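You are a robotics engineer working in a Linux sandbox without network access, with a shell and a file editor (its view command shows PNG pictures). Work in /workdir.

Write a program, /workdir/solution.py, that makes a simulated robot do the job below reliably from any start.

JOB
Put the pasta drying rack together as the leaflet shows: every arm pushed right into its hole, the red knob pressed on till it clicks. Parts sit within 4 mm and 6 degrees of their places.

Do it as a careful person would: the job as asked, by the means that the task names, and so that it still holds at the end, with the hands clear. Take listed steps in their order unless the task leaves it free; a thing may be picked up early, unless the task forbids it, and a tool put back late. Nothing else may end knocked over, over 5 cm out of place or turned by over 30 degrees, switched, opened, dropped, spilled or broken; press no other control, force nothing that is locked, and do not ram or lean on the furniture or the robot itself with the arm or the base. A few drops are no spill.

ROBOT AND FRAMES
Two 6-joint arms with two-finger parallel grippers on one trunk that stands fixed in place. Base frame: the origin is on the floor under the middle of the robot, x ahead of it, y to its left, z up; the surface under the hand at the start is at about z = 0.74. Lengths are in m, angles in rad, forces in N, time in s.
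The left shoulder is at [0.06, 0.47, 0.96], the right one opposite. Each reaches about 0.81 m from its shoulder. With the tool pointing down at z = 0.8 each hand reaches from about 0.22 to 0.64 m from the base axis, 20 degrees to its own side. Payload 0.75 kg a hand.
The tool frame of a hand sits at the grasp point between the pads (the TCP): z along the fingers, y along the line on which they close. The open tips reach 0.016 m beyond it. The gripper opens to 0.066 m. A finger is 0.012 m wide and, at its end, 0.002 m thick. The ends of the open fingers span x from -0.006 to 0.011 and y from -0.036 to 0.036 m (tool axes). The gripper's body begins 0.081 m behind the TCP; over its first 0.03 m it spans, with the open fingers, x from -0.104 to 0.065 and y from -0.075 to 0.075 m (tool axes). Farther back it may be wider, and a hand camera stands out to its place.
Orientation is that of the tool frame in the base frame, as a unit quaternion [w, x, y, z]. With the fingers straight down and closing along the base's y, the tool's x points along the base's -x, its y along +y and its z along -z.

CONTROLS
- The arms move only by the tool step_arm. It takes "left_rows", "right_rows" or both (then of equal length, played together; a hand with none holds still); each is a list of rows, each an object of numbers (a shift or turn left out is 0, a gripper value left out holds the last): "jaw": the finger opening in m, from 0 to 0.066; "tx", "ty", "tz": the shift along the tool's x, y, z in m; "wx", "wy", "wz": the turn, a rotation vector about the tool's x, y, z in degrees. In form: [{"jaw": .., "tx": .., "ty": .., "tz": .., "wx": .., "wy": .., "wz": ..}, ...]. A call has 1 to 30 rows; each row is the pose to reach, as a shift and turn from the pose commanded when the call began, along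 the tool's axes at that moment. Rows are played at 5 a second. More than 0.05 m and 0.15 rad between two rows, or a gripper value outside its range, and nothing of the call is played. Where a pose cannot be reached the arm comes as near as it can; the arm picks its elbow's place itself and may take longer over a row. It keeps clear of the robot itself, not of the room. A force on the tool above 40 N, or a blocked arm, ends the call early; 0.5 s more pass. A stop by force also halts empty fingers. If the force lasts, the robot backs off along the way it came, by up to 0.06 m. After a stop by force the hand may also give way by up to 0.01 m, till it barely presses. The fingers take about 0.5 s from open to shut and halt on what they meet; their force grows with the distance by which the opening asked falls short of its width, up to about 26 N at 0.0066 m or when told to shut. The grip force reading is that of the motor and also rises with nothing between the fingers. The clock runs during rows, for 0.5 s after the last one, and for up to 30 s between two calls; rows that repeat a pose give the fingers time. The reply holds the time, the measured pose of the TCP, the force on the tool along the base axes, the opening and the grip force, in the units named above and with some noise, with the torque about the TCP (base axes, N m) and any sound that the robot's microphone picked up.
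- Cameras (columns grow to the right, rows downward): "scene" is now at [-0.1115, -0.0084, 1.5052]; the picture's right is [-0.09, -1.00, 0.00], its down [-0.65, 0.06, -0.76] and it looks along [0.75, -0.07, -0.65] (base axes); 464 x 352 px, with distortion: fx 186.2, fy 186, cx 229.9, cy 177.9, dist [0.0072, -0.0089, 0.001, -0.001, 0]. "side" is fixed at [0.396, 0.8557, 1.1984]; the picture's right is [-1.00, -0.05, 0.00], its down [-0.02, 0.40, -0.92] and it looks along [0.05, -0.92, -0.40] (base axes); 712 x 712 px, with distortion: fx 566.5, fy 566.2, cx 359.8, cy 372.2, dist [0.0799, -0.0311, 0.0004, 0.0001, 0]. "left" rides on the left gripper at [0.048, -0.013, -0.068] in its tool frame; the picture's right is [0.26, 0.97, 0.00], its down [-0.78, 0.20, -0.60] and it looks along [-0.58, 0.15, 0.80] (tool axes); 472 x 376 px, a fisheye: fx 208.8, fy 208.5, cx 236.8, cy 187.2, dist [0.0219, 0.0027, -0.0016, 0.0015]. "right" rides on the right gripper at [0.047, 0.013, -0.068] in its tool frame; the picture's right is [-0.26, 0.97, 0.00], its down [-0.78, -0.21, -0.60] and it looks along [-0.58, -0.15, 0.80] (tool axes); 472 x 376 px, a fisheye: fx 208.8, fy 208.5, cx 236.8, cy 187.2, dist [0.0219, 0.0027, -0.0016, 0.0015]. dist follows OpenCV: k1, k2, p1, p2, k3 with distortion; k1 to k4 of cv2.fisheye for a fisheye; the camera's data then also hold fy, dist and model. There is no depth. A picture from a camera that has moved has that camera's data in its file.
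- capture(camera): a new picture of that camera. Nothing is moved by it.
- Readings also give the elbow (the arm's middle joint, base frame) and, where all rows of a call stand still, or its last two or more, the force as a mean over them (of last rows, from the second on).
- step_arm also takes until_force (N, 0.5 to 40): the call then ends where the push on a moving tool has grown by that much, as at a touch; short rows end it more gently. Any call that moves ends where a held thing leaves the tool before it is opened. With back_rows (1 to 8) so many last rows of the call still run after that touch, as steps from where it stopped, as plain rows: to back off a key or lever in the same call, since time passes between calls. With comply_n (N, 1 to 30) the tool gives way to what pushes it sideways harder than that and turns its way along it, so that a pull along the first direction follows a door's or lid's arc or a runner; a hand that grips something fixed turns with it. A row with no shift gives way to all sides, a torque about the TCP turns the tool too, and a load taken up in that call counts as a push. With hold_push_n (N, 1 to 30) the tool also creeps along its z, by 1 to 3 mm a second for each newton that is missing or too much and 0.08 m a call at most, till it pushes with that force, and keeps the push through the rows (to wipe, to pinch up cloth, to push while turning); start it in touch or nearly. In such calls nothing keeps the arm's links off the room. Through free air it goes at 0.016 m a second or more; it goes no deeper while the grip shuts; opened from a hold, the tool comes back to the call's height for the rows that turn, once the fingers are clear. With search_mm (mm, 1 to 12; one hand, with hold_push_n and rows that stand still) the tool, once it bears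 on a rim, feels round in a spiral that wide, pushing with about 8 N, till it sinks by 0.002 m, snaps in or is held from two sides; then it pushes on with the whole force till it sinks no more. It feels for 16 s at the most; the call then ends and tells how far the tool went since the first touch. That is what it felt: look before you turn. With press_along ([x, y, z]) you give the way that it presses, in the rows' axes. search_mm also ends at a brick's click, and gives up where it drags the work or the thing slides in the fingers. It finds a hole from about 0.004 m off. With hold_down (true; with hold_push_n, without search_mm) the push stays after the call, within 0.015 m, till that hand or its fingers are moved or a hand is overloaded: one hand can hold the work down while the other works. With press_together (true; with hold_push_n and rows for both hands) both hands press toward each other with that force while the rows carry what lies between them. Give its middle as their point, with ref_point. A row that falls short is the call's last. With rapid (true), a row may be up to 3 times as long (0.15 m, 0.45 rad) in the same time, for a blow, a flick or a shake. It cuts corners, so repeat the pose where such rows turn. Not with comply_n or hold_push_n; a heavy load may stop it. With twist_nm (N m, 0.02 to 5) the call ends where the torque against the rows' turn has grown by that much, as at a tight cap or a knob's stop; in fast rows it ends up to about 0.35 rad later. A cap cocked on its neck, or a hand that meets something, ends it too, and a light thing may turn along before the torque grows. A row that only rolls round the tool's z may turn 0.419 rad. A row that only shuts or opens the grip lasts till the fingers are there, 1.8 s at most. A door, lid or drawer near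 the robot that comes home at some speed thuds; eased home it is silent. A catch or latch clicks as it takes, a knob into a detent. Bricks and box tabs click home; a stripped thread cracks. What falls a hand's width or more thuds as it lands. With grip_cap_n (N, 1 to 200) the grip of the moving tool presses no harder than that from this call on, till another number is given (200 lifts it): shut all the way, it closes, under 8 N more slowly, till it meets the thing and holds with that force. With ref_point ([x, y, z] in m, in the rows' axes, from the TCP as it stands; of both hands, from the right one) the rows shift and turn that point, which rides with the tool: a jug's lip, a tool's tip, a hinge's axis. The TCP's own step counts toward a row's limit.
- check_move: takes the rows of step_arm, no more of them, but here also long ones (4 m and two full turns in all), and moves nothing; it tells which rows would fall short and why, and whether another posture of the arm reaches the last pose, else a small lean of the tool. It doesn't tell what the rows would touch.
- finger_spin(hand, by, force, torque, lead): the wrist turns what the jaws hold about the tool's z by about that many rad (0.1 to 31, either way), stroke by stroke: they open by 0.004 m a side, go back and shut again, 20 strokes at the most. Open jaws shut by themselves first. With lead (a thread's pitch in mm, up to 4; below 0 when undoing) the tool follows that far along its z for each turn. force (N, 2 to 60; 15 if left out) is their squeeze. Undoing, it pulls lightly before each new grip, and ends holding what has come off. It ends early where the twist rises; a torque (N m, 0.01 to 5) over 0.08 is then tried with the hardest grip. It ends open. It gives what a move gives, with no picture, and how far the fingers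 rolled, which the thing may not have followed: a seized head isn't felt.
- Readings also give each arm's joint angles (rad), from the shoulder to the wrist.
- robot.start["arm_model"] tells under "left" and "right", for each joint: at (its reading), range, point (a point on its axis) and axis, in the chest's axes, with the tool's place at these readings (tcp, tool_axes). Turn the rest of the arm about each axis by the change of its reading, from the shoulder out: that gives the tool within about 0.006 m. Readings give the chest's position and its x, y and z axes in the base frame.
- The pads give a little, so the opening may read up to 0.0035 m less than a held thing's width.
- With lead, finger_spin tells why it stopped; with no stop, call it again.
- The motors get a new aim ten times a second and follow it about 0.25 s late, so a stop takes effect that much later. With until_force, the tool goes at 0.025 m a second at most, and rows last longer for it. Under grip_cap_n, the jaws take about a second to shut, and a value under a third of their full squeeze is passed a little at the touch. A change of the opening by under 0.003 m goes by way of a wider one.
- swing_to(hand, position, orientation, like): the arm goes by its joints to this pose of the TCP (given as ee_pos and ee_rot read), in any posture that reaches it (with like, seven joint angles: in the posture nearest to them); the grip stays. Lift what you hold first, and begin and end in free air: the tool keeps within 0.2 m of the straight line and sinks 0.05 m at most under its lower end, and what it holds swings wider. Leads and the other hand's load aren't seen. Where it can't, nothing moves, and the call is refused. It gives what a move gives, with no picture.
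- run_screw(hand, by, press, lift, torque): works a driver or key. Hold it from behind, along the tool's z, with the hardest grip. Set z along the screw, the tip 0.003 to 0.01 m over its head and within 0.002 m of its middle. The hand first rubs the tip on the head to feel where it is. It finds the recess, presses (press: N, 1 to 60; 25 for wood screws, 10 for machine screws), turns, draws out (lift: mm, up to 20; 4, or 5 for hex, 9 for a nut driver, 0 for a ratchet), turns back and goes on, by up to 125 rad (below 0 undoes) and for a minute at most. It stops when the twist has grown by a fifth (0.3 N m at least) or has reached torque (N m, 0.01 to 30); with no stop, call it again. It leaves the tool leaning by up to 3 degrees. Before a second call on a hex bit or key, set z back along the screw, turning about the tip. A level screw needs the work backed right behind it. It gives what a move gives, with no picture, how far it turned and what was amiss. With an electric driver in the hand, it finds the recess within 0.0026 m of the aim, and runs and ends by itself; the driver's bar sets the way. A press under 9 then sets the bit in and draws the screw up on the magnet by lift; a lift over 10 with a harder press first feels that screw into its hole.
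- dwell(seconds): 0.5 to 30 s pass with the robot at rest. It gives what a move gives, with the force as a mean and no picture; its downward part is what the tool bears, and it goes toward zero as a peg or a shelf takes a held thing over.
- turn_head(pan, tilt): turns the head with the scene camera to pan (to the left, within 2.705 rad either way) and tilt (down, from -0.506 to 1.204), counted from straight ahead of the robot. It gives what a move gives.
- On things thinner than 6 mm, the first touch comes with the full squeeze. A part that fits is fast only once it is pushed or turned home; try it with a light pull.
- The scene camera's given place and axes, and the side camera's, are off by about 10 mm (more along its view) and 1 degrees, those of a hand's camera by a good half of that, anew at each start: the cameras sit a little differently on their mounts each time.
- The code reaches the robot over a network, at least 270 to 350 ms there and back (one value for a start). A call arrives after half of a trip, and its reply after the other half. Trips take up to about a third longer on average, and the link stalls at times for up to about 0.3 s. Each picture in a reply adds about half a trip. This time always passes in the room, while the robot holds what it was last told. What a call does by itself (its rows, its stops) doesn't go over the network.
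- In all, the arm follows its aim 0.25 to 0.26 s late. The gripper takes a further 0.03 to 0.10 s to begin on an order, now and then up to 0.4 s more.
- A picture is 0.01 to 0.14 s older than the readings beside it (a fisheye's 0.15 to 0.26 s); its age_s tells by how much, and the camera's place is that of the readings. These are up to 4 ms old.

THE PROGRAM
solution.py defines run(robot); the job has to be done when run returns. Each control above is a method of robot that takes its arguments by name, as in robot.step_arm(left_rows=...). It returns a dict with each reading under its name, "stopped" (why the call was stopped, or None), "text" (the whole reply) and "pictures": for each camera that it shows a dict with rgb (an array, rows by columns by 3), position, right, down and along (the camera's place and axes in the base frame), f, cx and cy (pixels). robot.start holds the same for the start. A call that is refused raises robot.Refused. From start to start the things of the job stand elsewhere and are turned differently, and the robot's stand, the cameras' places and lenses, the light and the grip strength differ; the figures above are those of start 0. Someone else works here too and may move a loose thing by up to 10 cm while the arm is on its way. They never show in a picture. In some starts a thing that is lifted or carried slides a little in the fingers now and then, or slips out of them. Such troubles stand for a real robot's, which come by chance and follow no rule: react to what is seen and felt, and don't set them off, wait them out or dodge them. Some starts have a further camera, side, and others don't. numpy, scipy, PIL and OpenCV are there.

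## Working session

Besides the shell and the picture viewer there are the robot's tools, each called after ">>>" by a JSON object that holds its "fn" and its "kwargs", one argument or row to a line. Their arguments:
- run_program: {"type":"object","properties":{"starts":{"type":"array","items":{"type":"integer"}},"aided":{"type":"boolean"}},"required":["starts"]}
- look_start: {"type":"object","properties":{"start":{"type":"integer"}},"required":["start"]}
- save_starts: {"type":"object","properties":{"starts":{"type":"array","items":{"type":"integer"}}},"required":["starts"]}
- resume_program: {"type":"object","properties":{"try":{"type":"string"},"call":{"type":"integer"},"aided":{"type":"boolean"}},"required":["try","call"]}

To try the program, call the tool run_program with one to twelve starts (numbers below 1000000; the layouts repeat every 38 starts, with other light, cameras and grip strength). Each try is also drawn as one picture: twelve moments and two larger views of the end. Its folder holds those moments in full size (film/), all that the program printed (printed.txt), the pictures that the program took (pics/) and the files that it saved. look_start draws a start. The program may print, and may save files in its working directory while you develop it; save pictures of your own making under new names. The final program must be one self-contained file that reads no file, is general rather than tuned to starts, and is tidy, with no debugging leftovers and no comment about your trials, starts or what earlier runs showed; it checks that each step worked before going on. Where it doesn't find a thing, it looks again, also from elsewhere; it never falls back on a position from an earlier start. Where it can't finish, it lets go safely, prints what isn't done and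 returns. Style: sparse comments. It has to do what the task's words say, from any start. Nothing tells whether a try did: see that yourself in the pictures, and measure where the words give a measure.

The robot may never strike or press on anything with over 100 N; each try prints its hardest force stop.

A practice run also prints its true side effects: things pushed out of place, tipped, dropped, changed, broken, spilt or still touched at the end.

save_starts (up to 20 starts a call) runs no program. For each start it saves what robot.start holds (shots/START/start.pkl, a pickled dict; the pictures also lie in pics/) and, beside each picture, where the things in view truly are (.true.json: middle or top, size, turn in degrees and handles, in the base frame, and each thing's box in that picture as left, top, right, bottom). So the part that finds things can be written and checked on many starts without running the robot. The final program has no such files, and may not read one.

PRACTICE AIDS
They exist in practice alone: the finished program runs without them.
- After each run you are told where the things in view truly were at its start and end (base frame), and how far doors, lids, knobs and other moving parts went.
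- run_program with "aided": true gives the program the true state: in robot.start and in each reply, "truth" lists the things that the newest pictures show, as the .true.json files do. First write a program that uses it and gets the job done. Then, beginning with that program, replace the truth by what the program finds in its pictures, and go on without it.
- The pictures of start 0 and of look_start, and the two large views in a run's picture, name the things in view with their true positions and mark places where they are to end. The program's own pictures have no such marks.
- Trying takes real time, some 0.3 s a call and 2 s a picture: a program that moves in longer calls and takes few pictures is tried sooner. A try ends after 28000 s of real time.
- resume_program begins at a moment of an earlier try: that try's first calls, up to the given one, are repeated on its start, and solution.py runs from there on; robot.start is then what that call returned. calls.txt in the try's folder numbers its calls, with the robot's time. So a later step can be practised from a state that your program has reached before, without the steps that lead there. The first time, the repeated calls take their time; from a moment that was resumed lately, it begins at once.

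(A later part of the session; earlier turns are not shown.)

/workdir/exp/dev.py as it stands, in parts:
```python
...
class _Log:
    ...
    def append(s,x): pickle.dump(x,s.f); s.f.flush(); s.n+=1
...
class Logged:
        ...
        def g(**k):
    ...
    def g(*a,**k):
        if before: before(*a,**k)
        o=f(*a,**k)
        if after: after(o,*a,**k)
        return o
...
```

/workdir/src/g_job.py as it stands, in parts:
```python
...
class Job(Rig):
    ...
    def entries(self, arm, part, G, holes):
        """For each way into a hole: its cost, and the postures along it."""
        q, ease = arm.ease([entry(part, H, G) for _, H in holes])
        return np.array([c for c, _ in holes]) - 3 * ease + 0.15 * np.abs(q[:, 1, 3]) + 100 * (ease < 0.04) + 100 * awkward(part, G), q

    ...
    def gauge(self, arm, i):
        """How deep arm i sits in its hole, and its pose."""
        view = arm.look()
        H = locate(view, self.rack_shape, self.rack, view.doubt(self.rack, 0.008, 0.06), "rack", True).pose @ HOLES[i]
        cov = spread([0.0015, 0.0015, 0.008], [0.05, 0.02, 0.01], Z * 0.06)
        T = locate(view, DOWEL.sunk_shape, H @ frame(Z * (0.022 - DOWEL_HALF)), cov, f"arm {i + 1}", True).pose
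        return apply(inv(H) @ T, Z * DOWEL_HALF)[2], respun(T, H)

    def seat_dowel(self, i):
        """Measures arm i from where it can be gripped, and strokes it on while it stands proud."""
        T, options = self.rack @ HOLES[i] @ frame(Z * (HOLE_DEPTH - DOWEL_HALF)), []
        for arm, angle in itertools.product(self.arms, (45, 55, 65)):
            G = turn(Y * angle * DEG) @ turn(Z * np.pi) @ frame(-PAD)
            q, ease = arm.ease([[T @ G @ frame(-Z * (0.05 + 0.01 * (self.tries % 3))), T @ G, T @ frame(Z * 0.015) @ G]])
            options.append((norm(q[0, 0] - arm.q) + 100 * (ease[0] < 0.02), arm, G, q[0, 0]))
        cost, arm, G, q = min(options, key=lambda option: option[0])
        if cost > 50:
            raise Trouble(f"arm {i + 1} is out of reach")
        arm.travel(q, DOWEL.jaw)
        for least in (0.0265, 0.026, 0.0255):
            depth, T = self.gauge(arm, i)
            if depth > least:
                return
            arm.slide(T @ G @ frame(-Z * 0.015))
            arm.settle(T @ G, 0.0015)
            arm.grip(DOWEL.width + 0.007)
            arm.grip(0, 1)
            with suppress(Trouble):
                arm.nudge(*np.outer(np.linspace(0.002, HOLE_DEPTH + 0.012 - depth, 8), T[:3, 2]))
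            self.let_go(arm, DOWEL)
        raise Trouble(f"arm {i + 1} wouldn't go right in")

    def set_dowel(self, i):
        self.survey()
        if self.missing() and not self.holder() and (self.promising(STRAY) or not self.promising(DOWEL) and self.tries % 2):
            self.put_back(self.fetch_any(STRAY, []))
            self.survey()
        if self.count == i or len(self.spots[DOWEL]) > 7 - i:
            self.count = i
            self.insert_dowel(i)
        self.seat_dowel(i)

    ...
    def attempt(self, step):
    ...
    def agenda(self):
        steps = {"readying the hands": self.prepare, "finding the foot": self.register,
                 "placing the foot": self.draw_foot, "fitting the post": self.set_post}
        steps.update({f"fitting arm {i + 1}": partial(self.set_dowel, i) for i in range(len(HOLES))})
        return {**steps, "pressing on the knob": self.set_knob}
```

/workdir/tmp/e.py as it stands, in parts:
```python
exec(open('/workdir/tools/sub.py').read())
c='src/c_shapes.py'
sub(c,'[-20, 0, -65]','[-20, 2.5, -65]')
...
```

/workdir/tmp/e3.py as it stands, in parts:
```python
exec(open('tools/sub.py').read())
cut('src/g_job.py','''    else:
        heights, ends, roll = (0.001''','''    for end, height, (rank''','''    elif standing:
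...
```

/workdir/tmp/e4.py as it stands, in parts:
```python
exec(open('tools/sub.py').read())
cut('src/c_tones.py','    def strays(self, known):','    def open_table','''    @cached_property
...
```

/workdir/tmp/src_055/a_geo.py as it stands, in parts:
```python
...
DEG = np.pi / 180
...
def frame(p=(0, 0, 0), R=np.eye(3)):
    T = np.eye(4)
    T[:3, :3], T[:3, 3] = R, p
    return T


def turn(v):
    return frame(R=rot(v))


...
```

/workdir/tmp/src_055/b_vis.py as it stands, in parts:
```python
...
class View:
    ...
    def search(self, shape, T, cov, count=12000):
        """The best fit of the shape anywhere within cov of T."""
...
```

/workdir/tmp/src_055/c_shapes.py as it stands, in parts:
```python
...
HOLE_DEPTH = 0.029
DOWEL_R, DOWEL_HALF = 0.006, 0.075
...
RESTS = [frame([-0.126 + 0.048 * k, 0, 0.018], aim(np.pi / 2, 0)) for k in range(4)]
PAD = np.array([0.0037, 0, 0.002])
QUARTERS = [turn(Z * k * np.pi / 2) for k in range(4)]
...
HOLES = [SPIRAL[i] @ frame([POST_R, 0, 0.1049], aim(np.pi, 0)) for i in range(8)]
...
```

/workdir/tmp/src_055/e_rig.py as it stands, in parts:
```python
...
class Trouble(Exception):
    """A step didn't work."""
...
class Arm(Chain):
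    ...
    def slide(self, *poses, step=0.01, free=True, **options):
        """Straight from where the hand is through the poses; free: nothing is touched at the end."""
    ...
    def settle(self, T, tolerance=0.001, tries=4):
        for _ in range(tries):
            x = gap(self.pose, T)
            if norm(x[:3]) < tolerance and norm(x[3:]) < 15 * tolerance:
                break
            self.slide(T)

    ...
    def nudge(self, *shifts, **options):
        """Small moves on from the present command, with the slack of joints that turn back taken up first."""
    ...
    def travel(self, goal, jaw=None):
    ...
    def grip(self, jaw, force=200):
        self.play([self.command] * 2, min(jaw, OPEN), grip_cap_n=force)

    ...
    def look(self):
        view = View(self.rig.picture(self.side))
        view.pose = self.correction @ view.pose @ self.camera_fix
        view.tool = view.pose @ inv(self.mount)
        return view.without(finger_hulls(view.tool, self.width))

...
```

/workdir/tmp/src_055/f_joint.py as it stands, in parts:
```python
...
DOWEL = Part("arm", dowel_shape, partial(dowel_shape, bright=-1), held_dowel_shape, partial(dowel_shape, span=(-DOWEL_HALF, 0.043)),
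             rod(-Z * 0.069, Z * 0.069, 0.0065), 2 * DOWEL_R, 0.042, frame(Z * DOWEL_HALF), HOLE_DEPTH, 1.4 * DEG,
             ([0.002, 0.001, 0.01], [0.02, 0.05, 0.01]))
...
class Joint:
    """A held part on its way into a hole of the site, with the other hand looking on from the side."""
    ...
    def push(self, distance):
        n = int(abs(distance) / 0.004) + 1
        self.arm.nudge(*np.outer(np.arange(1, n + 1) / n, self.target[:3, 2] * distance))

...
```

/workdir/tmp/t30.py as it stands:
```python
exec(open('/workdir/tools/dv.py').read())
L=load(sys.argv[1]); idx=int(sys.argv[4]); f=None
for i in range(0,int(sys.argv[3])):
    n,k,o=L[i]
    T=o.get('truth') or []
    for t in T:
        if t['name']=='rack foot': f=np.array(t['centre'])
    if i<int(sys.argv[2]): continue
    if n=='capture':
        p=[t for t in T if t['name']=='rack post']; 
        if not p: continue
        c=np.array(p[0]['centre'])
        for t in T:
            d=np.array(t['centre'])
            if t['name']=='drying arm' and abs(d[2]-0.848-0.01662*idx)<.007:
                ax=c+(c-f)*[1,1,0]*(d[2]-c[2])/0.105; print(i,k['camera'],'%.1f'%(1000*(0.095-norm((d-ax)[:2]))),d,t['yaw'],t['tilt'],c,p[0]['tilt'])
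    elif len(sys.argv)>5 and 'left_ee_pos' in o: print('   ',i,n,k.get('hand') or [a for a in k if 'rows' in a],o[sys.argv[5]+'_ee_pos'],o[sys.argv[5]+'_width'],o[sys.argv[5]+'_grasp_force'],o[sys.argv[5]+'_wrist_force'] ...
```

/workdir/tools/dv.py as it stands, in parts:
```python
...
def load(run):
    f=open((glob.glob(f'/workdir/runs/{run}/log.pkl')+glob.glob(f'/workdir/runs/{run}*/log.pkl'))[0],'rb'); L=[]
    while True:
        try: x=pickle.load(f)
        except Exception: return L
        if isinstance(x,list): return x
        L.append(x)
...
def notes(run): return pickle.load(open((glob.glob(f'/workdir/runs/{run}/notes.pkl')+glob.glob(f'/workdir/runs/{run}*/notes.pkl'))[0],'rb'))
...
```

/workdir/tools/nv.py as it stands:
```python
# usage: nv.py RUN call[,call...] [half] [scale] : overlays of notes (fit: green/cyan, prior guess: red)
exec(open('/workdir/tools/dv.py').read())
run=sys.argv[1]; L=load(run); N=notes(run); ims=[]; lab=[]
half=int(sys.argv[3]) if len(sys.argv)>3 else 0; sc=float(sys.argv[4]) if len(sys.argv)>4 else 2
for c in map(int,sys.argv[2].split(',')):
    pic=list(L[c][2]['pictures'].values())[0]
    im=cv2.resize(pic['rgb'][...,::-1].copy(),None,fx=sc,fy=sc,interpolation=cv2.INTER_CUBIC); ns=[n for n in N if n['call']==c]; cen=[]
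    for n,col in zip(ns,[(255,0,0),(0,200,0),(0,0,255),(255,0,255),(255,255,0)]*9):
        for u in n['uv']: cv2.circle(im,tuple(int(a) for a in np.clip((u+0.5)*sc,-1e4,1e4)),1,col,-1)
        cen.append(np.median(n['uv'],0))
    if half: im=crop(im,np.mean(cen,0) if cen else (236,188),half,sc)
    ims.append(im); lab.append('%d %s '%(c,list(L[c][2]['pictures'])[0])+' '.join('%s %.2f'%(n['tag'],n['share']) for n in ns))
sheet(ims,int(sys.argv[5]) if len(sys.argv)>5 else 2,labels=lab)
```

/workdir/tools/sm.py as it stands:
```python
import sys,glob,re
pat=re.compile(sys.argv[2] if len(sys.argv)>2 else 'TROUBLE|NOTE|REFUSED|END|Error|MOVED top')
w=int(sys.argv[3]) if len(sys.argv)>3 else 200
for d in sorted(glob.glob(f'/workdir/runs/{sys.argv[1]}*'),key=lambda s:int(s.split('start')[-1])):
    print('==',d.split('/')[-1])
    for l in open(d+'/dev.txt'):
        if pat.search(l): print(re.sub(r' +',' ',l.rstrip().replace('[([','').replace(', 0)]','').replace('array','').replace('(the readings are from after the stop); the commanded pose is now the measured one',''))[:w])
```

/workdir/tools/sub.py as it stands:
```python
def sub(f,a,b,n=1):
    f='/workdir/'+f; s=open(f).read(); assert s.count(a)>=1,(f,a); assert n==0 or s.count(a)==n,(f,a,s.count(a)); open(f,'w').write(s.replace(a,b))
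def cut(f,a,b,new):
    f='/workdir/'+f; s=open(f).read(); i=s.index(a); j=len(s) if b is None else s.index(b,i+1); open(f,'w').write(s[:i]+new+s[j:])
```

```bash
cd /workdir && python tmp/t30.py 055_start261 222 258 1 left; sed -n '/^ 19[6-9] /p;/^ 2[0-2][0-9] /p' runs/055_start261/dev.txt | cut -c1-170 | tail -28
```

```text
    222 step_arm ['left_rows'] [0.4601, 0.0799, 0.8758] 0.0105 27.4 [-10.7, 7.7, 0.0]
    223 step_arm ['left_rows'] [0.4615, 0.0763, 0.8751] 0.0105 27.0 [-10.4, 7.6, 0.0]
    224 step_arm ['left_rows'] [0.4624, 0.0729, 0.8752] 0.0105 27.1 [-10.6, 8.4, 0.2]
225 right 2.2 [0.456 0.079 0.865] 102.0 12 [ 0.474 -0.012  0.867] 0
    226 step_arm ['left_rows'] [0.4626, 0.0718, 0.8756] 0.0115 3.1 [-2.4, 2.9, 2.7]
    227 step_arm ['left_rows'] [0.468, 0.0467, 0.8752] 0.0088 17.2 [-1.5, -0.1, 2.4]
228 right 17.3 [0.461 0.062 0.869] 101.0 10 [ 0.477 -0.014  0.868] 1
    229 step_arm ['left_rows'] [0.4698, 0.043, 0.8746] 0.0088 17.0 [-11.9, 10.8, 0.8]
230 right 20.3 [0.462 0.058 0.868] 101.0 10 [ 0.478 -0.015  0.868] 2
    231 step_arm ['left_rows'] [0.4694, 0.0427, 0.8747] 0.0088 17.3 [3.7, -3.4, -1.3]
    232 step_arm ['left_rows'] [0.4693, 0.0425, 0.8741] 0.0187 0.1 [10.0, -7.5, -0.5]
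    233 step_arm ['left_rows'] [0.4695, 0.0426, 0.8728] 0.0418 0.0 [10.9, -9.6, -1.8]
    234 step_arm ['left_rows'] [0.4636, 0.0611, 0.9188] 0.0418 0.0 [12.6, -11.0, -2.9]
    235 swing_to left [0.4548, 0.0769, 0.9216] 0.0418 0.0 [12.4, -10.7, -1.4]
236 left 20.0 [0.458 0.06  0.863] 103.0 11 [ 0.475 -0.013  0.867] 0
    237 step_arm ['left_rows'] [0.4613, 0.0713, 0.8868] 0.0418 0.1 [-8.9, 6.9, 2.0]
    238 step_arm ['left_rows'] [0.4634, 0.0652, 0.8728] 0.0418 0.1 [-8.0, 7.7, 2.4]
    239 step_arm ['left_rows'] [0.4644, 0.0647, 0.8729] 0.0187 0.0 [-8.8, 7.0, 2.7]
    240 step_arm ['left_rows'] [0.4647, 0.0639, 0.8729] 0.011 8.3 [-9.5, 8.8, 1.3]
    241 step_arm ['left_rows'] [0.471, 0.0489, 0.8728] 0.0085 15.5 [-12.3, 12.0, 1.3]
    242 step_arm ['left_rows'] [0.4711, 0.0489, 0.8728] 0.0085 15.5 [3.5, -3.0, -0.7]
    243 step_arm ['left_rows'] [0.4713, 0.0493, 0.8727] 0.0195 0.0 [3.5, -2.6, -1.1]
    244 step_arm ['left_rows'] [0.4711, 0.0489, 0.8726] 0.0425 0.0 [-1.7, 1.5, -2.7]
    245 step_arm ['left_rows'] [0.4647, 0.0698, 0.9177] 0.0425 0.1 [13.1, -10.9, -3.4]
246 left 21.5 [0.464 0.052 0.863] 102.0 12 [ 0.479 -0.02   0.867] 0
    247 step_arm ['left_rows'] [0.4688, 0.0641, 0.8876] 0.0425 0.0 [-9.0, 7.2, 1.1]
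    248 step_arm ['left_rows'] [0.4694, 0.0583, 0.8741] 0.0425 0.1 [-9.4, 8.1, 1.9]
    249 step_arm ['left_rows'] [0.4708, 0.0564, 0.8747] 0.0195 0.0 [-1.7, 1.5, 1.2]
    250 step_arm ['left_rows'] [0.4701, 0.0561, 0.8743] 0.0115 2.7 [-8.6, 5.7, 1.4]
    251 step_arm ['left_rows'] [0.4755, 0.041, 0.8743] 0.009 8.8 [-14.2, 12.0, 1.2]
    252 step_arm ['left_rows'] [0.4752, 0.0408, 0.8743] 0.009 9.1 [-3.7, 3.3, -0.8]
    253 step_arm ['left_rows'] [0.4761, 0.0401, 0.8749] 0.019 0.1 [6.7, -5.5, -1.6]
    254 step_arm ['left_rows'] [0.476, 0.0398, 0.8745] 0.042 0.0 [8.9, -8.5, -1.1]
    255 step_arm ['left_rows'] [0.4694, 0.0609, 0.9193] 0.042 0.2 [12.7, -9.5, -3.0]
256 left 24.4 [0.467 0.046 0.864] 102.0 8 [ 0.482 -0.023  0.867] 0
    257 swing_to right [0.469, 0.0613, 0.9195] 0.042 0.0 [9.2, -7.9, -4.1]
 196   gripped left arm 0.0105 [-0.6 -0.   0.1 -0.2  0.2  0.1]
 198    see held arm 0.87 0 [-1.6  0.1  0.1  0.4  0.  -0. ]
 205    see held arm 0.85 0 [ 0.6 -0.2 -0.6 -0.4 -2.4 -0. ]
 206    see arm 0.84 0 [-0.1 -2.9  2.3 -1.7  0.3 -0. ]
 206      cmp 0.84 0.84 [  0.1   2.3 -33.5  -2.   -1.6   0. ] sd [ 2.4 11.1  1.7  1.9  0.5] read [ -0.1   2.9 -35.3  -0.2  -2. ]
 206    see hole 0.20 0 [ 0.5 -0.3  0.1 -0.  -0.1  0. ]
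 209      cmp 0.84 0.88 [ -2.5  -1.6 -11.4   0.1  -0.2   0. ] sd [2.1 9.8 0.9 1.4 0.4] read [ -1.9  -1.7 -12.8   0.1  -0.3]
 209    see hole 0.29 0 [ 0.8 -1.8  0.3 -0.1 -0.2  0. ]
 212      cmp 0.83 0.89 [ -0.7  -0.9 -11.7  -1.1   0.1   0. ] sd [2.2 9.9 0.7 1.4 0.4] read [ -0.6   1.  -14.4  -0.2  -0.1]
 212    see hole 0.26 0 [ 2.2 -4.   2.2 -1.4 -0.8 -0. ]
 215      cmp 0.84 0.87 [ -1.1   0.  -11.5  -0.1  -0.1   0. ] sd [2.2 9.9 0.8 1.4 0.4] read [ -1.4   0.2 -13.   -0.1  -0.1]
 215    see hole 0.29 1 [ 4.3 -8.5  4.4 -2.9 -1.4 -0. ]
 218      cmp 0.83 0.86 [ -0.9  -0.4 -11.6   0.3  -0.2   0. ] sd [2.1 9.9 0.8 1.4 0.4] read [ -0.7  -0.6 -12.4   0.4  -0.2]
 218    see hole 0.27 2 [  6.  -10.2   6.9  -4.2  -2.3  -0. ]
 219       creep [-1.   0.  -7.3]
 220       creep [ 0.8 -0.2 -4.9]
 221       creep [ 0.  -0.6 -4.1]
 222       creep [-0.7 -0.8  0.5]
 223       creep [ 0.1 -0.4  4.3]
 224       creep [-0.1 -0.5  7.9]
 225    progress [ 8.  -0.1] [-0.3 -0.7] 27N {0: 28.8, 1: 2.2} [0]
 228    progress [32.3  2.4] [ 0.6 -3.8] 17N {0: 29.2, 1: 17.3} [1]
```

```bash
cd /workdir; cat > tmp/t31.py <<'E'
import glob,re,sys,numpy as np
rows=[]
for d in sorted(sum([glob.glob(f'/workdir/runs/{p}*/dev.txt') for p in sys.argv[1:]],[])):
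    cur=None
    for l in open(d):
        m=re.search(r'STEP set_dowel \((\d)',l)
        if m: cur=dict(run=d.split('/')[-2],i=int(m[1]),N=[],g=[],p=[]); rows.append(cur); continue
        if 'STEP' in l: cur=None
        if cur is None: continue
        m=re.search(r'progress \[\s*(\S+)\s+(\S+?)\s*\] \[\s*(\S+)\s+(\S+?)\s*\] (\d+)N (\{.*\})',l)
        if m: cur['p'].append((float(m[1]),float(m[2]),float(m[3]),float(m[4]),int(m[5]),eval(m[6]).get(cur['i'])))
        m=re.search(r'gauge (\d) (\S+) (\{.*\})',l)
        if m: cur['g'].append((float(m[2]),eval(m[3]).get(cur['i'])))
G=np.array([g for r in rows for g in r['g'] if g[1]]); e=G[:,0]-G[:,1]
print(len(rows),'gauge err mean %.2f sd %.2f'%(e.mean(),e.std()),np.percentile(e,[0,1,5,50,95,99,100]).round(1))
full=G[G[:,1]>27.5]; print('gauge when seated',np.percentile(full[:,0],[0,1,2,5,10,50,90]).round(1))
print('proud cases',sorted((t,g) for g,t in G.tolist() if t<27.3))
for r in rows:
    if r['g'] and (r['g'][0][1] or 30)<27: print(r['run'],r['i'],[(p[0],p[5],p[4],p[3]) for p in r['p'][-4:]],r['g'])
E
python tmp/t31.py 046 047 049 055
```

```text
382 gauge err mean -0.44 sd 1.69 [-17.6  -5.9  -3.2  -0.2   1.4   2.5   4. ]
gauge when seated [11.2 22.8 23.9 25.7 27.  28.6 29.6]
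proud cases [(15.8, 17.5), (15.9, 18.1), (16.9, 20.0), (18.5, 10.9), (19.9, 19.6), (20.0, 21.4), (20.8, 19.2), (21.5, 22.7), (24.0, 23.8), (24.0, 23.9), (24.2, 23.2), (24.4, 25.6), (24.8, 23.7), (26.6, 26.6), (27.1, 28.5)]
047_start105 1 [(6.5, 5.9, 33, 1.3), (26.0, 17.4, 1, 3.9), (33.4, 17.2, 1, 2.9), (39.0, 18.3, 2, 2.8)] [(10.9, 18.5), (28.2, 28.9)]
047_start111 4 [(4.7, 3.4, 23, -0.2), (12.4, 12.1, 23, 0.8)] [(19.2, 20.8), (28.8, 28.4)]
055_start255 2 [(4.8, 5.4, 23, 0.7), (13.7, 13.8, 24, -0.3)] [(26.6, 26.6)]
055_start261 1 [(8.0, 2.2, 27, -0.7), (32.3, 17.3, 17, -3.8), (35.3, 20.3, 17, -3.9)] [(21.4, 20.0), (22.7, 21.5), (25.6, 24.4)]
055_start261 3 [(10.9, 10.9, 24, -0.9), (26.3, 15.6, 3, -1.5), (32.7, 16.6, 3, -1.7), (38.7, 16.3, 2, -2.2)] [(17.5, 15.8), (18.1, 15.9), (20.0, 16.9), (19.6, 19.9), (23.2, 24.2), (23.9, 24.0), (23.8, 24.0), (29.2, 27.7)]
055_start263 1 [(4.9, 4.7, 33, 1.2), (12.4, 11.7, 33, 0.6), (30.4, 18.9, 1, 1.6), (38.3, 24.8, 18, 1.0)] [(23.7, 24.8), (27.5, 28.8)]
```

```bash
cd /workdir && python tools/nv.py 055_start261 208,209,388,389 0 1.2 2 2>&1 | tail -1; python - <<'E'
exec(open('/workdir/tools/dv.py').read())
for run in sorted(glob.glob('runs/055*')):
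    N=notes(run.split('/')[1]); L=open(run+'/dev.txt').read().split('\n')
    H=[n for n in N if n['tag']=='hole']; calls=[n['call'] for n in N if n['tag']=='held arm']
    own=np.array([n['share'] for n in H if n['call'] in calls]); print(run,len(own),(own<.45).sum(),np.median(own).round(2),np.median([n['share'] for n in H if n['call'] not in calls]).round(2))
E
```

```text
IndexError: list index out of range
runs/055_start253 22 2 0.71 0.74
runs/055_start255 17 2 0.75 0.76
runs/055_start256 22 0 0.67 0.73
runs/055_start257 21 0 0.7 0.74
runs/055_start258 22 1 0.69 0.75
runs/055_start259 22 0 0.74 0.73
runs/055_start260 23 1 0.67 0.72
runs/055_start261 29 5 0.69 0.75
runs/055_start262 28 0 0.66 0.71
runs/055_start263 19 1 0.7 0.71
runs/055_start264 18 2 0.7 0.71
runs/055_start265 29 3 0.67 0.72
```

```bash
cd /workdir && python tools/nv.py 055_start261 205,206,208,209 0 1.2 2 2>&1 | tail -1; python - <<'E'
exec(open('/workdir/tools/dv.py').read())
L=load('055_start261'); print([(i,L[i][1]['camera']) for i in range(200,220) if L[i][0]=='capture'])
E
```

```text
[(202, 'right'), (205, 'left'), (206, 'right'), (208, 'left'), (209, 'right'), (211, 'left'), (212, 'right'), (214, 'left'), (215, 'right'), (217, 'left'), (218, 'right')]
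```

View /workdir/tmp/a.png

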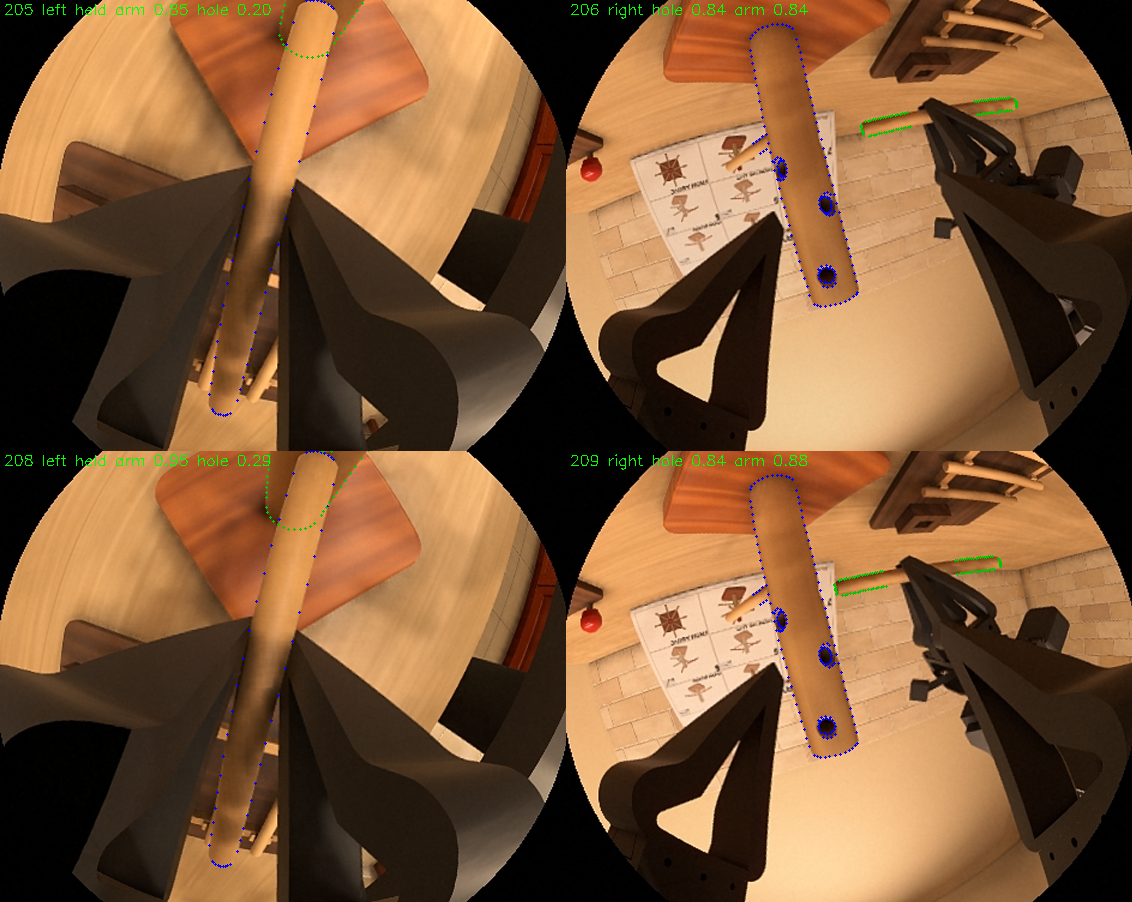

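```bash
cd /workdir && cat > tmp/t32.py <<'E'
exec(open('/workdir/tools/dv.py').read())
rows=[]
for run in sorted(sum([glob.glob(f'runs/{p}*') for p in sys.argv[1:]],[])):
    N=notes(run.split('/')[1]); held={n['call']:n for n in N if n['tag']=='held arm'}
    for n in N:
        if n['tag']=='hole' and n['call'] in held:
            h=held[n['call']]; ax=h['T'][:3,2]; look=h['cam'][:3,2]
            rows.append((np.arccos(ax@look)/DEG,n['share'],h['T'][2,3],np.arcsin(-look[2])/DEG))
R=np.array(rows)
for a in range(60,115,5):
    m=(R[:,0]>=a)&(R[:,0]<a+5)
    if m.sum(): print(a,m.sum(),'fail %.2f'%(R[m,1]<.45).mean(),'median %.2f'%np.median(R[m,1]),[ (z,int((m&(abs(R[:,2]-z)<.025)).sum()),int((m&(abs(R[:,2]-z)<.025)&(R[:,1]<.45)).sum())) for z in (.85,.9,.95)])
E
python tmp/t32.py 046 047 049 055
```

```text
75 31 fail 0.00 median 0.82 [(0.85, 11, 0), (0.9, 14, 0), (0.95, 6, 0)]
80 315 fail 0.00 median 0.70 [(0.85, 44, 0), (0.9, 109, 0), (0.95, 162, 0)]
85 84 fail 0.01 median 0.73 [(0.85, 21, 1), (0.9, 36, 0), (0.95, 27, 0)]
90 521 fail 0.06 median 0.70 [(0.85, 136, 29), (0.9, 161, 0), (0.95, 224, 0)]
95 35 fail 0.03 median 0.70 [(0.85, 7, 1), (0.9, 11, 0), (0.95, 17, 0)]
100 91 fail 0.22 median 0.63 [(0.85, 32, 17), (0.9, 43, 3), (0.95, 16, 0)]
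105 5 fail 0.40 median 0.50 [(0.85, 5, 2), (0.9, 0, 0), (0.95, 0, 0)]
```

```bash
cd /workdir && cp src/g_job.py tmp/g_job_stroke.py && python - <<'E'
exec(open('tools/sub.py').read())
cut('src/g_job.py','    def seat_dowel(self, i):','    def set_dowel(self, i):','''    def seat_dowel(self, i):
        """Measures arm i from above, and pushes on its end with the fingertips while it stands proud."""
        T, options = self.rack @ HOLES[i] @ frame(Z * (HOLE_DEPTH - DOWEL_HALF)), []
        for arm, angle in itertools.product(self.arms, (45, 55, 65)):
            R = turn(Y * angle * DEG) @ turn(Z * np.pi)
            above, G = T @ R @ frame(-PAD - Z * (0.05 + 0.01 * (self.tries % 3))), frame(-Z * DOWEL_HALF) @ R @ frame(-FINGERTIP)
            q, ease = arm.ease([[above, T @ frame(-Z * 0.025) @ G, T @ frame(Z * 0.01) @ G]])
            options.append((norm(q[0, 0] - arm.q) + 0.03 * angle + 100 * (ease[0] < 0.02), arm, G, q[0, 0]))
        cost, arm, G, q = min(options, key=lambda option: option[0])
        if cost > 50:
            raise Trouble(f"arm {i + 1} is out of reach")
        for _ in range(3):
            arm.travel(q, DOWEL.jaw)
            depth, T = self.gauge(arm, i)
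            if depth > 0.027 - 0.0003 * min(self.tries, 5):
                return
            behind = T @ frame(-Z * 0.01) @ G
            arm.grip(0)
            arm.slide(frame(Z * 0.03) @ behind, behind)
            arm.settle(behind, 0.0015)
            with suppress(Trouble):
                arm.nudge(*np.outer(np.linspace(0.003, HOLE_DEPTH + 0.018 + 0.0008 * i - depth, 10), T[:3, 2]))
            arm.slide(behind, frame(Z * 0.03) @ behind)
        raise Trouble(f"arm {i + 1} wouldn't go right in")

''')
sub('src/c_shapes.py','PAD = np.array([0.0037, 0, 0.002])','PAD, FINGERTIP = np.array([0.0037, 0, 0.002]), np.array([0.009, 0, 0.016])')
sub('src/g_job.py','''        return np.array([c for c, _ in holes]) - 3 * ease''','''        # Gripped steeply, a dowel shows its own hand too little of the post at the low holes.
        blind = (part is DOWEL and holes[0][1][2, 3] < 0.89) * 4 * max(0.68 - G[2, 2], 0)
        return np.array([c for c, _ in holes]) + blind - 3 * ease''')
E
cat > exp/push.py <<'E'
# five dowels, strokes cut short so that the end push has to finish
def main(r):
    j=Job(r)
    def stroke(s,depth):
        s.arm.grip(0,1)
        with suppress(Trouble): s.push(max(0.02-depth,0.001))
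    Joint.stroke=stroke
    for s in list(j.agenda().values())[:N]: j.attempt(s)
N=12
E
grep -n "def finger_hulls" -B8 -A12 src/c_shapes.py; ./build.sh push
```

```text
35-    for side in ([1, 1, 1], [1, -1, 1]):
36-        tip = np.array([PAD[0], width / 2, 0.016])
37-        for a, b, bright in (([-4.2, 0, 0], [4.2, 0, 0], Z), ([-5.5, 0, -1.5], [-10.6, 0, -30], -X),
38-                             ([5.6, 0, -1.5], [12.5, 8.5, -30], X)):
39-            E.append(line((tip + np.array(a) / 1000) * side, (tip + np.array(b) / 1000) * side, 12, bright))
40-    return lambda eye: np.vstack(E)
41-
42-
43:def finger_hulls(tool, width):
44-    P = np.array([[-5.3, 0, 16], [5.3, 0, 16], [-5.3, 2, 16], [5.3, 2, 16], [-20, 2.5, -65], [22, 14, -37],
45-                  [24, 28, -40], [-24, 28, -40], [20, 10, -70], [20, 28, -70]]) / 1000 + [PAD[0], width / 2, 0]
46-    P = np.array([a + (b - a) * t for a in P for b in P for t in (0, 0.25, 0.5)])
47-    rail = [[0.015, y, z] for y in (-0.015, 0.015) for z in (-0.073, -0.1)]
48-    return [apply(tool, points) for points in (P, P * [1, -1, 1], rail)]
49-
50-
51-def outline(half_x, half_y, r):
52-    E = []
53-    for k, Q in enumerate(QUARTERS):
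54-        a, b = (half_y, half_x) if k % 2 else (half_x, half_y)
55-        E += [moved(Q, line([a, r - b, 0], [a, b - r, 0], 10, X)),
```

>>> {"fn": "run_program", "kwargs": {
  "starts": [261,263,228,229],
  "aided": true
}}

```text
start 261: the program ran to its end; ended at 1367 s after 927 calls; force stops 0; side effects: none; picture: runs/056_start261/film.png
truly, at the start (base frame, m): rack foot middle [0.534, -0.106, 0.753], turned -36.0 degrees; rack post middle [0.645, 0.06, 0.862], turned -87.0 degrees; drying arm middle [0.324, 0.2, 0.77], turned -83.0 degrees; drying arm middle [0.341, -0.362, 0.77], turned -90.0 degrees; drying arm middle [0.372, 0.205, 0.77], turned -83.0 degrees; drying arm middle [0.389, -0.361, 0.77], turned -90.0 degrees; drying arm middle [0.419, 0.211, 0.77], turned -83.0 degrees; drying arm middle [0.437, -0.361, 0.77], turned -90.0 degrees; drying arm middle [0.467, 0.217, 0.77], turned -83.0 degrees; drying arm middle [0.485, -0.361, 0.77], turned -90.0 degrees; top knob middle [0.614, -0.296, 0.773], turned -18.0 degrees; drying board middle [0.449, 0.215, 0.756], turned -83.0 degrees; drying board middle [0.465, -0.361, 0.754], turned -90.0 degrees
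truly, at the end (base frame, m): rack foot middle [0.473, -0.015, 0.753], turned -24.0 degrees; rack post middle [0.473, -0.015, 0.867], turned -114.0 degrees; drying arm middle [0.535, 0.01, 0.865], turned 21.0 degrees; drying arm middle [0.448, -0.076, 0.848], turned 68.0 degrees; drying arm middle [0.411, -0.037, 0.931], turned 20.0 degrees; drying arm middle [0.411, 0.012, 0.881], turned -23.0 degrees; drying arm middle [0.45, 0.048, 0.963], turned 110.0 degrees; drying arm middle [0.535, -0.04, 0.947], turned 158.0 degrees; drying arm middle [0.499, -0.076, 0.898], turned -68.0 degrees; drying arm middle [0.5, 0.046, 0.914], turned -114.0 degrees; top knob middle [0.615, -0.296, 0.773], turned -18.0 degrees; drying board middle [0.449, 0.215, 0.756], turned -83.0 degrees; drying board middle [0.466, -0.361, 0.754], turned -90.0 degrees

start 263: the program ran to its end; ended at 1151 s after 750 calls; force stops 0; side effects: none; picture: runs/056_start263/film.png
truly, at the start (base frame, m): rack foot middle [0.468, -0.082, 0.753], turned -112.0 degrees; rack post middle [0.285, 0.245, 0.862], turned -53.0 degrees; drying arm middle [0.362, 0.21, 0.77], turned -86.0 degrees; drying arm middle [0.376, -0.353, 0.77], turned -92.0 degrees; drying arm middle [0.41, 0.213, 0.77], turned -86.0 degrees; drying arm middle [0.424, -0.355, 0.77], turned -92.0 degrees; drying arm middle [0.458, 0.216, 0.77], turned -86.0 degrees; drying arm middle [0.472, -0.357, 0.77], turned -92.0 degrees; drying arm middle [0.506, 0.219, 0.77], turned -86.0 degrees; drying arm middle [0.52, -0.359, 0.77], turned -92.0 degrees; top knob middle [0.675, -0.311, 0.761], turned 167.0 degrees; drying board middle [0.488, 0.218, 0.756], turned -86.0 degrees; drying board middle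 [0.5, -0.358, 0.754], turned -92.0 degrees
truly, at the end (base frame, m): rack foot middle [0.478, -0.018, 0.753], turned -121.0 degrees; rack post middle [0.478, -0.018, 0.867], turned -121.0 degrees; drying arm middle [0.542, 0.0, 0.865], turned 16.0 degrees; drying arm middle [0.445, -0.076, 0.848], turned 60.0 degrees; drying arm middle [0.459, 0.046, 0.964], turned 106.0 degrees; drying arm middle [0.51, 0.04, 0.914], turned -120.0 degrees; drying arm middle [0.496, -0.082, 0.898], turned -74.0 degrees; drying arm middle [0.534, -0.054, 0.947], turned 148.0 degrees; drying arm middle [0.413, -0.035, 0.931], turned 14.0 degrees; drying arm middle [0.421, 0.016, 0.881], turned 149.0 degrees; top knob middle [0.675, -0.311, 0.761], turned 167.0 degrees; drying board middle [0.488, 0.218, 0.756], turned -86.0 degrees; pasta rack leaflet middle [0.849, -0.048, 0.873], turned -87.0 degrees

start 228: the program ran to its end; ended at 1289 s after 830 calls; force stops 0; side effects: none; picture: runs/056_start228/film.png
truly, at the start (base frame, m): rack foot middle [0.412, 0.001, 0.753], turned 110.0 degrees; rack post middle [0.695, 0.236, 0.862], turned -60.0 degrees; drying arm middle [0.393, 0.295, 0.77], turned -99.0 degrees; drying arm middle [0.424, -0.346, 0.77], turned -64.0 degrees; drying arm middle [0.441, 0.288, 0.77], turned -99.0 degrees; drying arm middle [0.467, -0.325, 0.77], turned -64.0 degrees; drying arm middle [0.488, 0.28, 0.77], turned -99.0 degrees; drying arm middle [0.51, -0.304, 0.77], turned -64.0 degrees; drying arm middle [0.535, 0.273, 0.77], turned -99.0 degrees; drying arm middle [0.553, -0.283, 0.77], turned -64.0 degrees; top knob middle [0.615, -0.248, 0.773], turned 112.0 degrees; drying board middle [0.518, 0.276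, 0.756], turned -99.0 degrees; drying board middle [0.535, -0.291, 0.754], turned -64.0 degrees
truly, at the end (base frame, m): rack foot middle [0.453, -0.006, 0.753], turned 14.0 degrees; rack post middle [0.453, -0.006, 0.867], turned 14.0 degrees; drying arm middle [0.518, 0.009, 0.848], turned 13.0 degrees; drying arm middle [0.489, 0.052, 0.897], turned 58.0 degrees; drying arm middle [0.468, -0.071, 0.881], turned -78.0 degrees; drying arm middle [0.396, 0.028, 0.864], turned -31.0 degrees; drying arm middle [0.389, -0.021, 0.914], turned -166.0 degrees; drying arm middle [0.51, -0.04, 0.931], turned -32.0 degrees; drying arm middle [0.439, 0.059, 0.947], turned -77.0 degrees; drying arm middle [0.419, -0.062, 0.964], turned -121.0 degrees; top knob middle [0.616, -0.248, 0.773], turned 112.0 degrees; drying board middle [0.536, -0.291, 0.754], turned -64.0 degrees; drying board middle [0.516, 0.276, 0.756], turned -99.0 degrees

start 229: the program ran to its end; ended at 1162 s after 745 calls; force stops 0; side effects: none; picture: runs/056_start229/film.png
truly, at the start (base frame, m): rack foot middle [0.599, -0.068, 0.753], turned 26.0 degrees; rack post middle [0.58, 0.299, 0.874], turned -107.0 degrees; drying arm middle [0.333, 0.178, 0.77], turned -71.0 degrees; drying arm middle [0.351, -0.37, 0.77], turned -90.0 degrees; drying arm middle [0.379, 0.193, 0.77], turned -71.0 degrees; drying arm middle [0.399, -0.37, 0.77], turned -90.0 degrees; drying arm middle [0.424, 0.209, 0.77], turned -71.0 degrees; drying arm middle [0.447, -0.37, 0.77], turned -90.0 degrees; drying arm middle [0.469, 0.225, 0.77], turned -71.0 degrees; drying arm middle [0.495, -0.37, 0.77], turned -90.0 degrees; top knob middle [0.65, -0.32, 0.761], turned 125.0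 degrees; drying board middle [0.453, 0.219, 0.756], turned -71.0 degrees
truly, at the end (base frame, m): rack foot middle [0.475, -0.015, 0.753], turned -76.0 degrees; rack post middle [0.475, -0.015, 0.867], turned 14.0 degrees; drying arm middle [0.539, 0.003, 0.848], turned 16.0 degrees; drying arm middle [0.417, 0.017, 0.865], turned -29.0 degrees; drying arm middle [0.458, 0.049, 0.947], turned 105.0 degrees; drying arm middle [0.508, 0.043, 0.898], turned -120.0 degrees; drying arm middle [0.411, -0.03, 0.914], turned -167.0 degrees; drying arm middle [0.441, -0.072, 0.964], turned 59.0 degrees; drying arm middle [0.492, -0.079, 0.881], turned 105.0 degrees; drying arm middle [0.532, -0.049, 0.931], turned 148.0 degrees; top knob middle [0.65, -0.32, 0.761], turned 125.0 degrees; drying board middle [0.451, 0.219, 0.756], turned -71.0 degrees; drying board middle [0.475, -0.37, 0.754], turned -90.0 degrees
```

```bash
cd /workdir && python tools/sm.py 056 'TROUBLE|NOTE(?!.*snap)|REFUSED|Error|MOVED top|PUT BACK|wider|STRAYS' 170; python - <<'E'
import glob,re
for d in sorted(glob.glob('/workdir/runs/056*/dev.txt')):
    print(d); G={}
    for l in open(d):
        m=re.search(r'gauge (\d) (\S+) (\{.*\})',l)
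        if m: G.setdefault(int(m[1]),[]).append((float(m[2]),eval(m[3]).get(int(m[1]))))
    for k,v in G.items(): print('  ',k,v)
E
```

```text
== 056_start228
 58 NOTE step_arm ['heard: thud', 'stopped in row 11 (left hand): the held thing left the tool; the commanded pose is now the measured one']
 59 TROUBLE Trouble('the left arm was stopped: stopped in row 11 (left hand): the held thing left the tool; the commanded pose is now the measured one') [('set_post', 171
 66 STRAYS [] [('post', [0.463, 0.065, 0.786], -71.0)]
 74 TROUBLE Unseen("the post wasn't seen where it should be") [('set_post', 1710), ('fetch_any', 1577), ('fetch', 1551), ('g', 1987), ('recognise', 1470), ('locate', 2006
 80 STRAYS [] [('post', [0.463, 0.065, 0.786], -71.0)]
 126 NOTE step_arm ["left hand out of reach, approached as far as the arm can: row 5 (row 5: the arm would meet the robot's body; short by 0.008 m and 0.0 rad)", 'the lef
 127 TROUBLE Trouble('no clear way for the left arm') [('set_dowel', 1845), ('g', 1987), ('g', 1987), ('survey', 1397), ('park', 1325), ('travel', 938)]
 130 TROUBLE Trouble('no clear way for the left arm') [('set_dowel', 1845), ('g', 1987), ('g', 1987), ('survey', 1397), ('park', 1325), ('travel', 938)]
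 161 REFUSED swing_to it found no way there; nothing moved
 358 TROUBLE Trouble("arm 3 wouldn't go right in") [('set_dowel', 1852), ('seat_dowel', 1842)]
 390 TROUBLE Trouble("arm 3 wouldn't go right in") [('set_dowel', 1852), ('seat_dowel', 1842)]
 418 TROUBLE Trouble("arm 3 wouldn't go right in") [('set_dowel', 1852), ('seat_dowel', 1842)]
 510 TROUBLE Trouble("arm 4 wouldn't go right in") [('set_dowel', 1852), ('seat_dowel', 1842)]
== 056_start229
 182 TROUBLE Trouble("arm 1 wouldn't go right in") [('set_dowel', 1852), ('seat_dowel', 1842)]
 515 TROUBLE Trouble("arm 5 wouldn't go right in") [('set_dowel', 1852), ('seat_dowel', 1842)]
== 056_start261
 189 TROUBLE Trouble("arm 1 wouldn't go right in") [('set_dowel', 1852), ('seat_dowel', 1842)]
 224 TROUBLE Trouble("arm 1 wouldn't go right in") [('set_dowel', 1852), ('seat_dowel', 1842)]
 332 TROUBLE Trouble("arm 2 wouldn't go right in") [('set_dowel', 1852), ('seat_dowel', 1842)]
 444 TROUBLE Trouble("arm 3 wouldn't go right in") [('set_dowel', 1852), ('seat_dowel', 1842)]
 797 TROUBLE Trouble("arm 7 wouldn't go right in") [('set_dowel', 1852), ('seat_dowel', 1842)]
 916 TROUBLE Trouble("arm 8 wouldn't go right in") [('set_dowel', 1852), ('seat_dowel', 1842)]
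== 056_start263
 403 TROUBLE Trouble("arm 4 wouldn't go right in") [('set_dowel', 1852), ('seat_dowel', 1842)]
 567 TROUBLE Trouble("arm 6 wouldn't go right in") [('set_dowel', 1852), ('seat_dowel', 1842)]
/workdir/runs/056_start228/dev.txt
   0 [(17.3, 17.9), (27.5, 28.3)]
   1 [(20.7, 20.6), (27.9, 28.6)]
   2 [(19.3, 19.6), (20.7, 20.5), (20.7, 21.8), (21.8, 22.9), (22.2, 23.0), (23.4, 24.0), (23.8, 24.8), (24.4, 24.9), (24.9, 26.0), (26.7, 25.9)]
   3 [(20.0, 19.9), (22.1, 22.0), (23.4, 23.2), (27.6, 28.7)]
   4 [(21.3, 19.0), (20.1, 18.4), (27.4, 28.4)]
   5 [(21.1, 20.3), (28.5, 28.7)]
   6 [(21.7, 21.0), (29.2, 29.3)]
   7 [(21.4, 21.2), (28.6, 29.5)]
/workdir/runs/056_start229/dev.txt
   0 [(21.1, 20.9), (20.7, 20.5), (21.4, 21.8), (27.7, 28.8)]
   1 [(18.5, 17.5), (19.3, 20.0), (28.5, 29.2)]
   2 [(19.7, 19.2), (19.9, 20.5), (28.1, 29.2)]
   3 [(19.6, 19.3), (29.2, 28.2)]
   4 [(19.5, 19.3), (21.3, 21.0), (23.2, 21.0), (17.1, 21.0), (26.0, 27.1), (27.1, 28.5)]
   5 [(18.4, 16.3), (28.7, 29.6)]
   6 [(20.3, 20.0), (29.8, 29.0)]
   7 [(20.1, 19.2), (28.5, 28.6)]
/workdir/runs/056_start261/dev.txt
   0 [(20.8, 18.7), (21.2, 19.9), (22.3, 22.2), (22.9, 22.3), (24.2, 24.4), (25.5, 24.4), (25.9, 25.5), (28.6, 28.5)]
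   1 [(20.3, 20.3), (23.4, 23.0), (21.2, 25.8), (25.6, 26.8), (28.0, 29.0)]
   2 [(22.9, 19.9), (22.3, 22.2), (23.2, 22.4), (24.0, 24.4), (25.7, 25.5), (26.8, 26.6)]
   3 [(21.2, 19.1), (22.3, 20.3), (29.4, 28.7)]
   4 [(21.4, 19.3), (21.2, 20.6), (29.7, 28.5)]
   5 [(20.5, 19.9), (22.8, 22.9), (28.4, 28.8)]
   6 [(20.9, 19.6), (21.6, 20.8), (22.6, 20.7), (24.1, 23.4), (26.3, 25.6), (28.2, 27.2)]
   7 [(21.6, 19.6), (21.7, 19.4), (21.8, 20.3), (27.4, 27.9)]
/workdir/runs/056_start263/dev.txt
   0 [(19.2, 17.7), (29.3, 29.4)]
   1 [(20.4, 20.0), (27.9, 29.0)]
   2 [(22.7, 22.0), (29.0, 28.9)]
   3 [(21.8, 20.3), (22.8, 20.2), (22.5, 19.8), (27.4, 28.5)]
   4 [(20.0, 17.9), (25.2, 24.8), (29.6, 28.8)]
   5 [(19.8, 19.0), (23.8, 22.6), (25.5, 26.4), (26.6, 29.4), (24.5, 28.9), (28.2, 29.2)]
   6 [(22.4, 22.9), (28.6, 28.8)]
   7 [(23.2, 21.1), (29.2, 28.2)]
```

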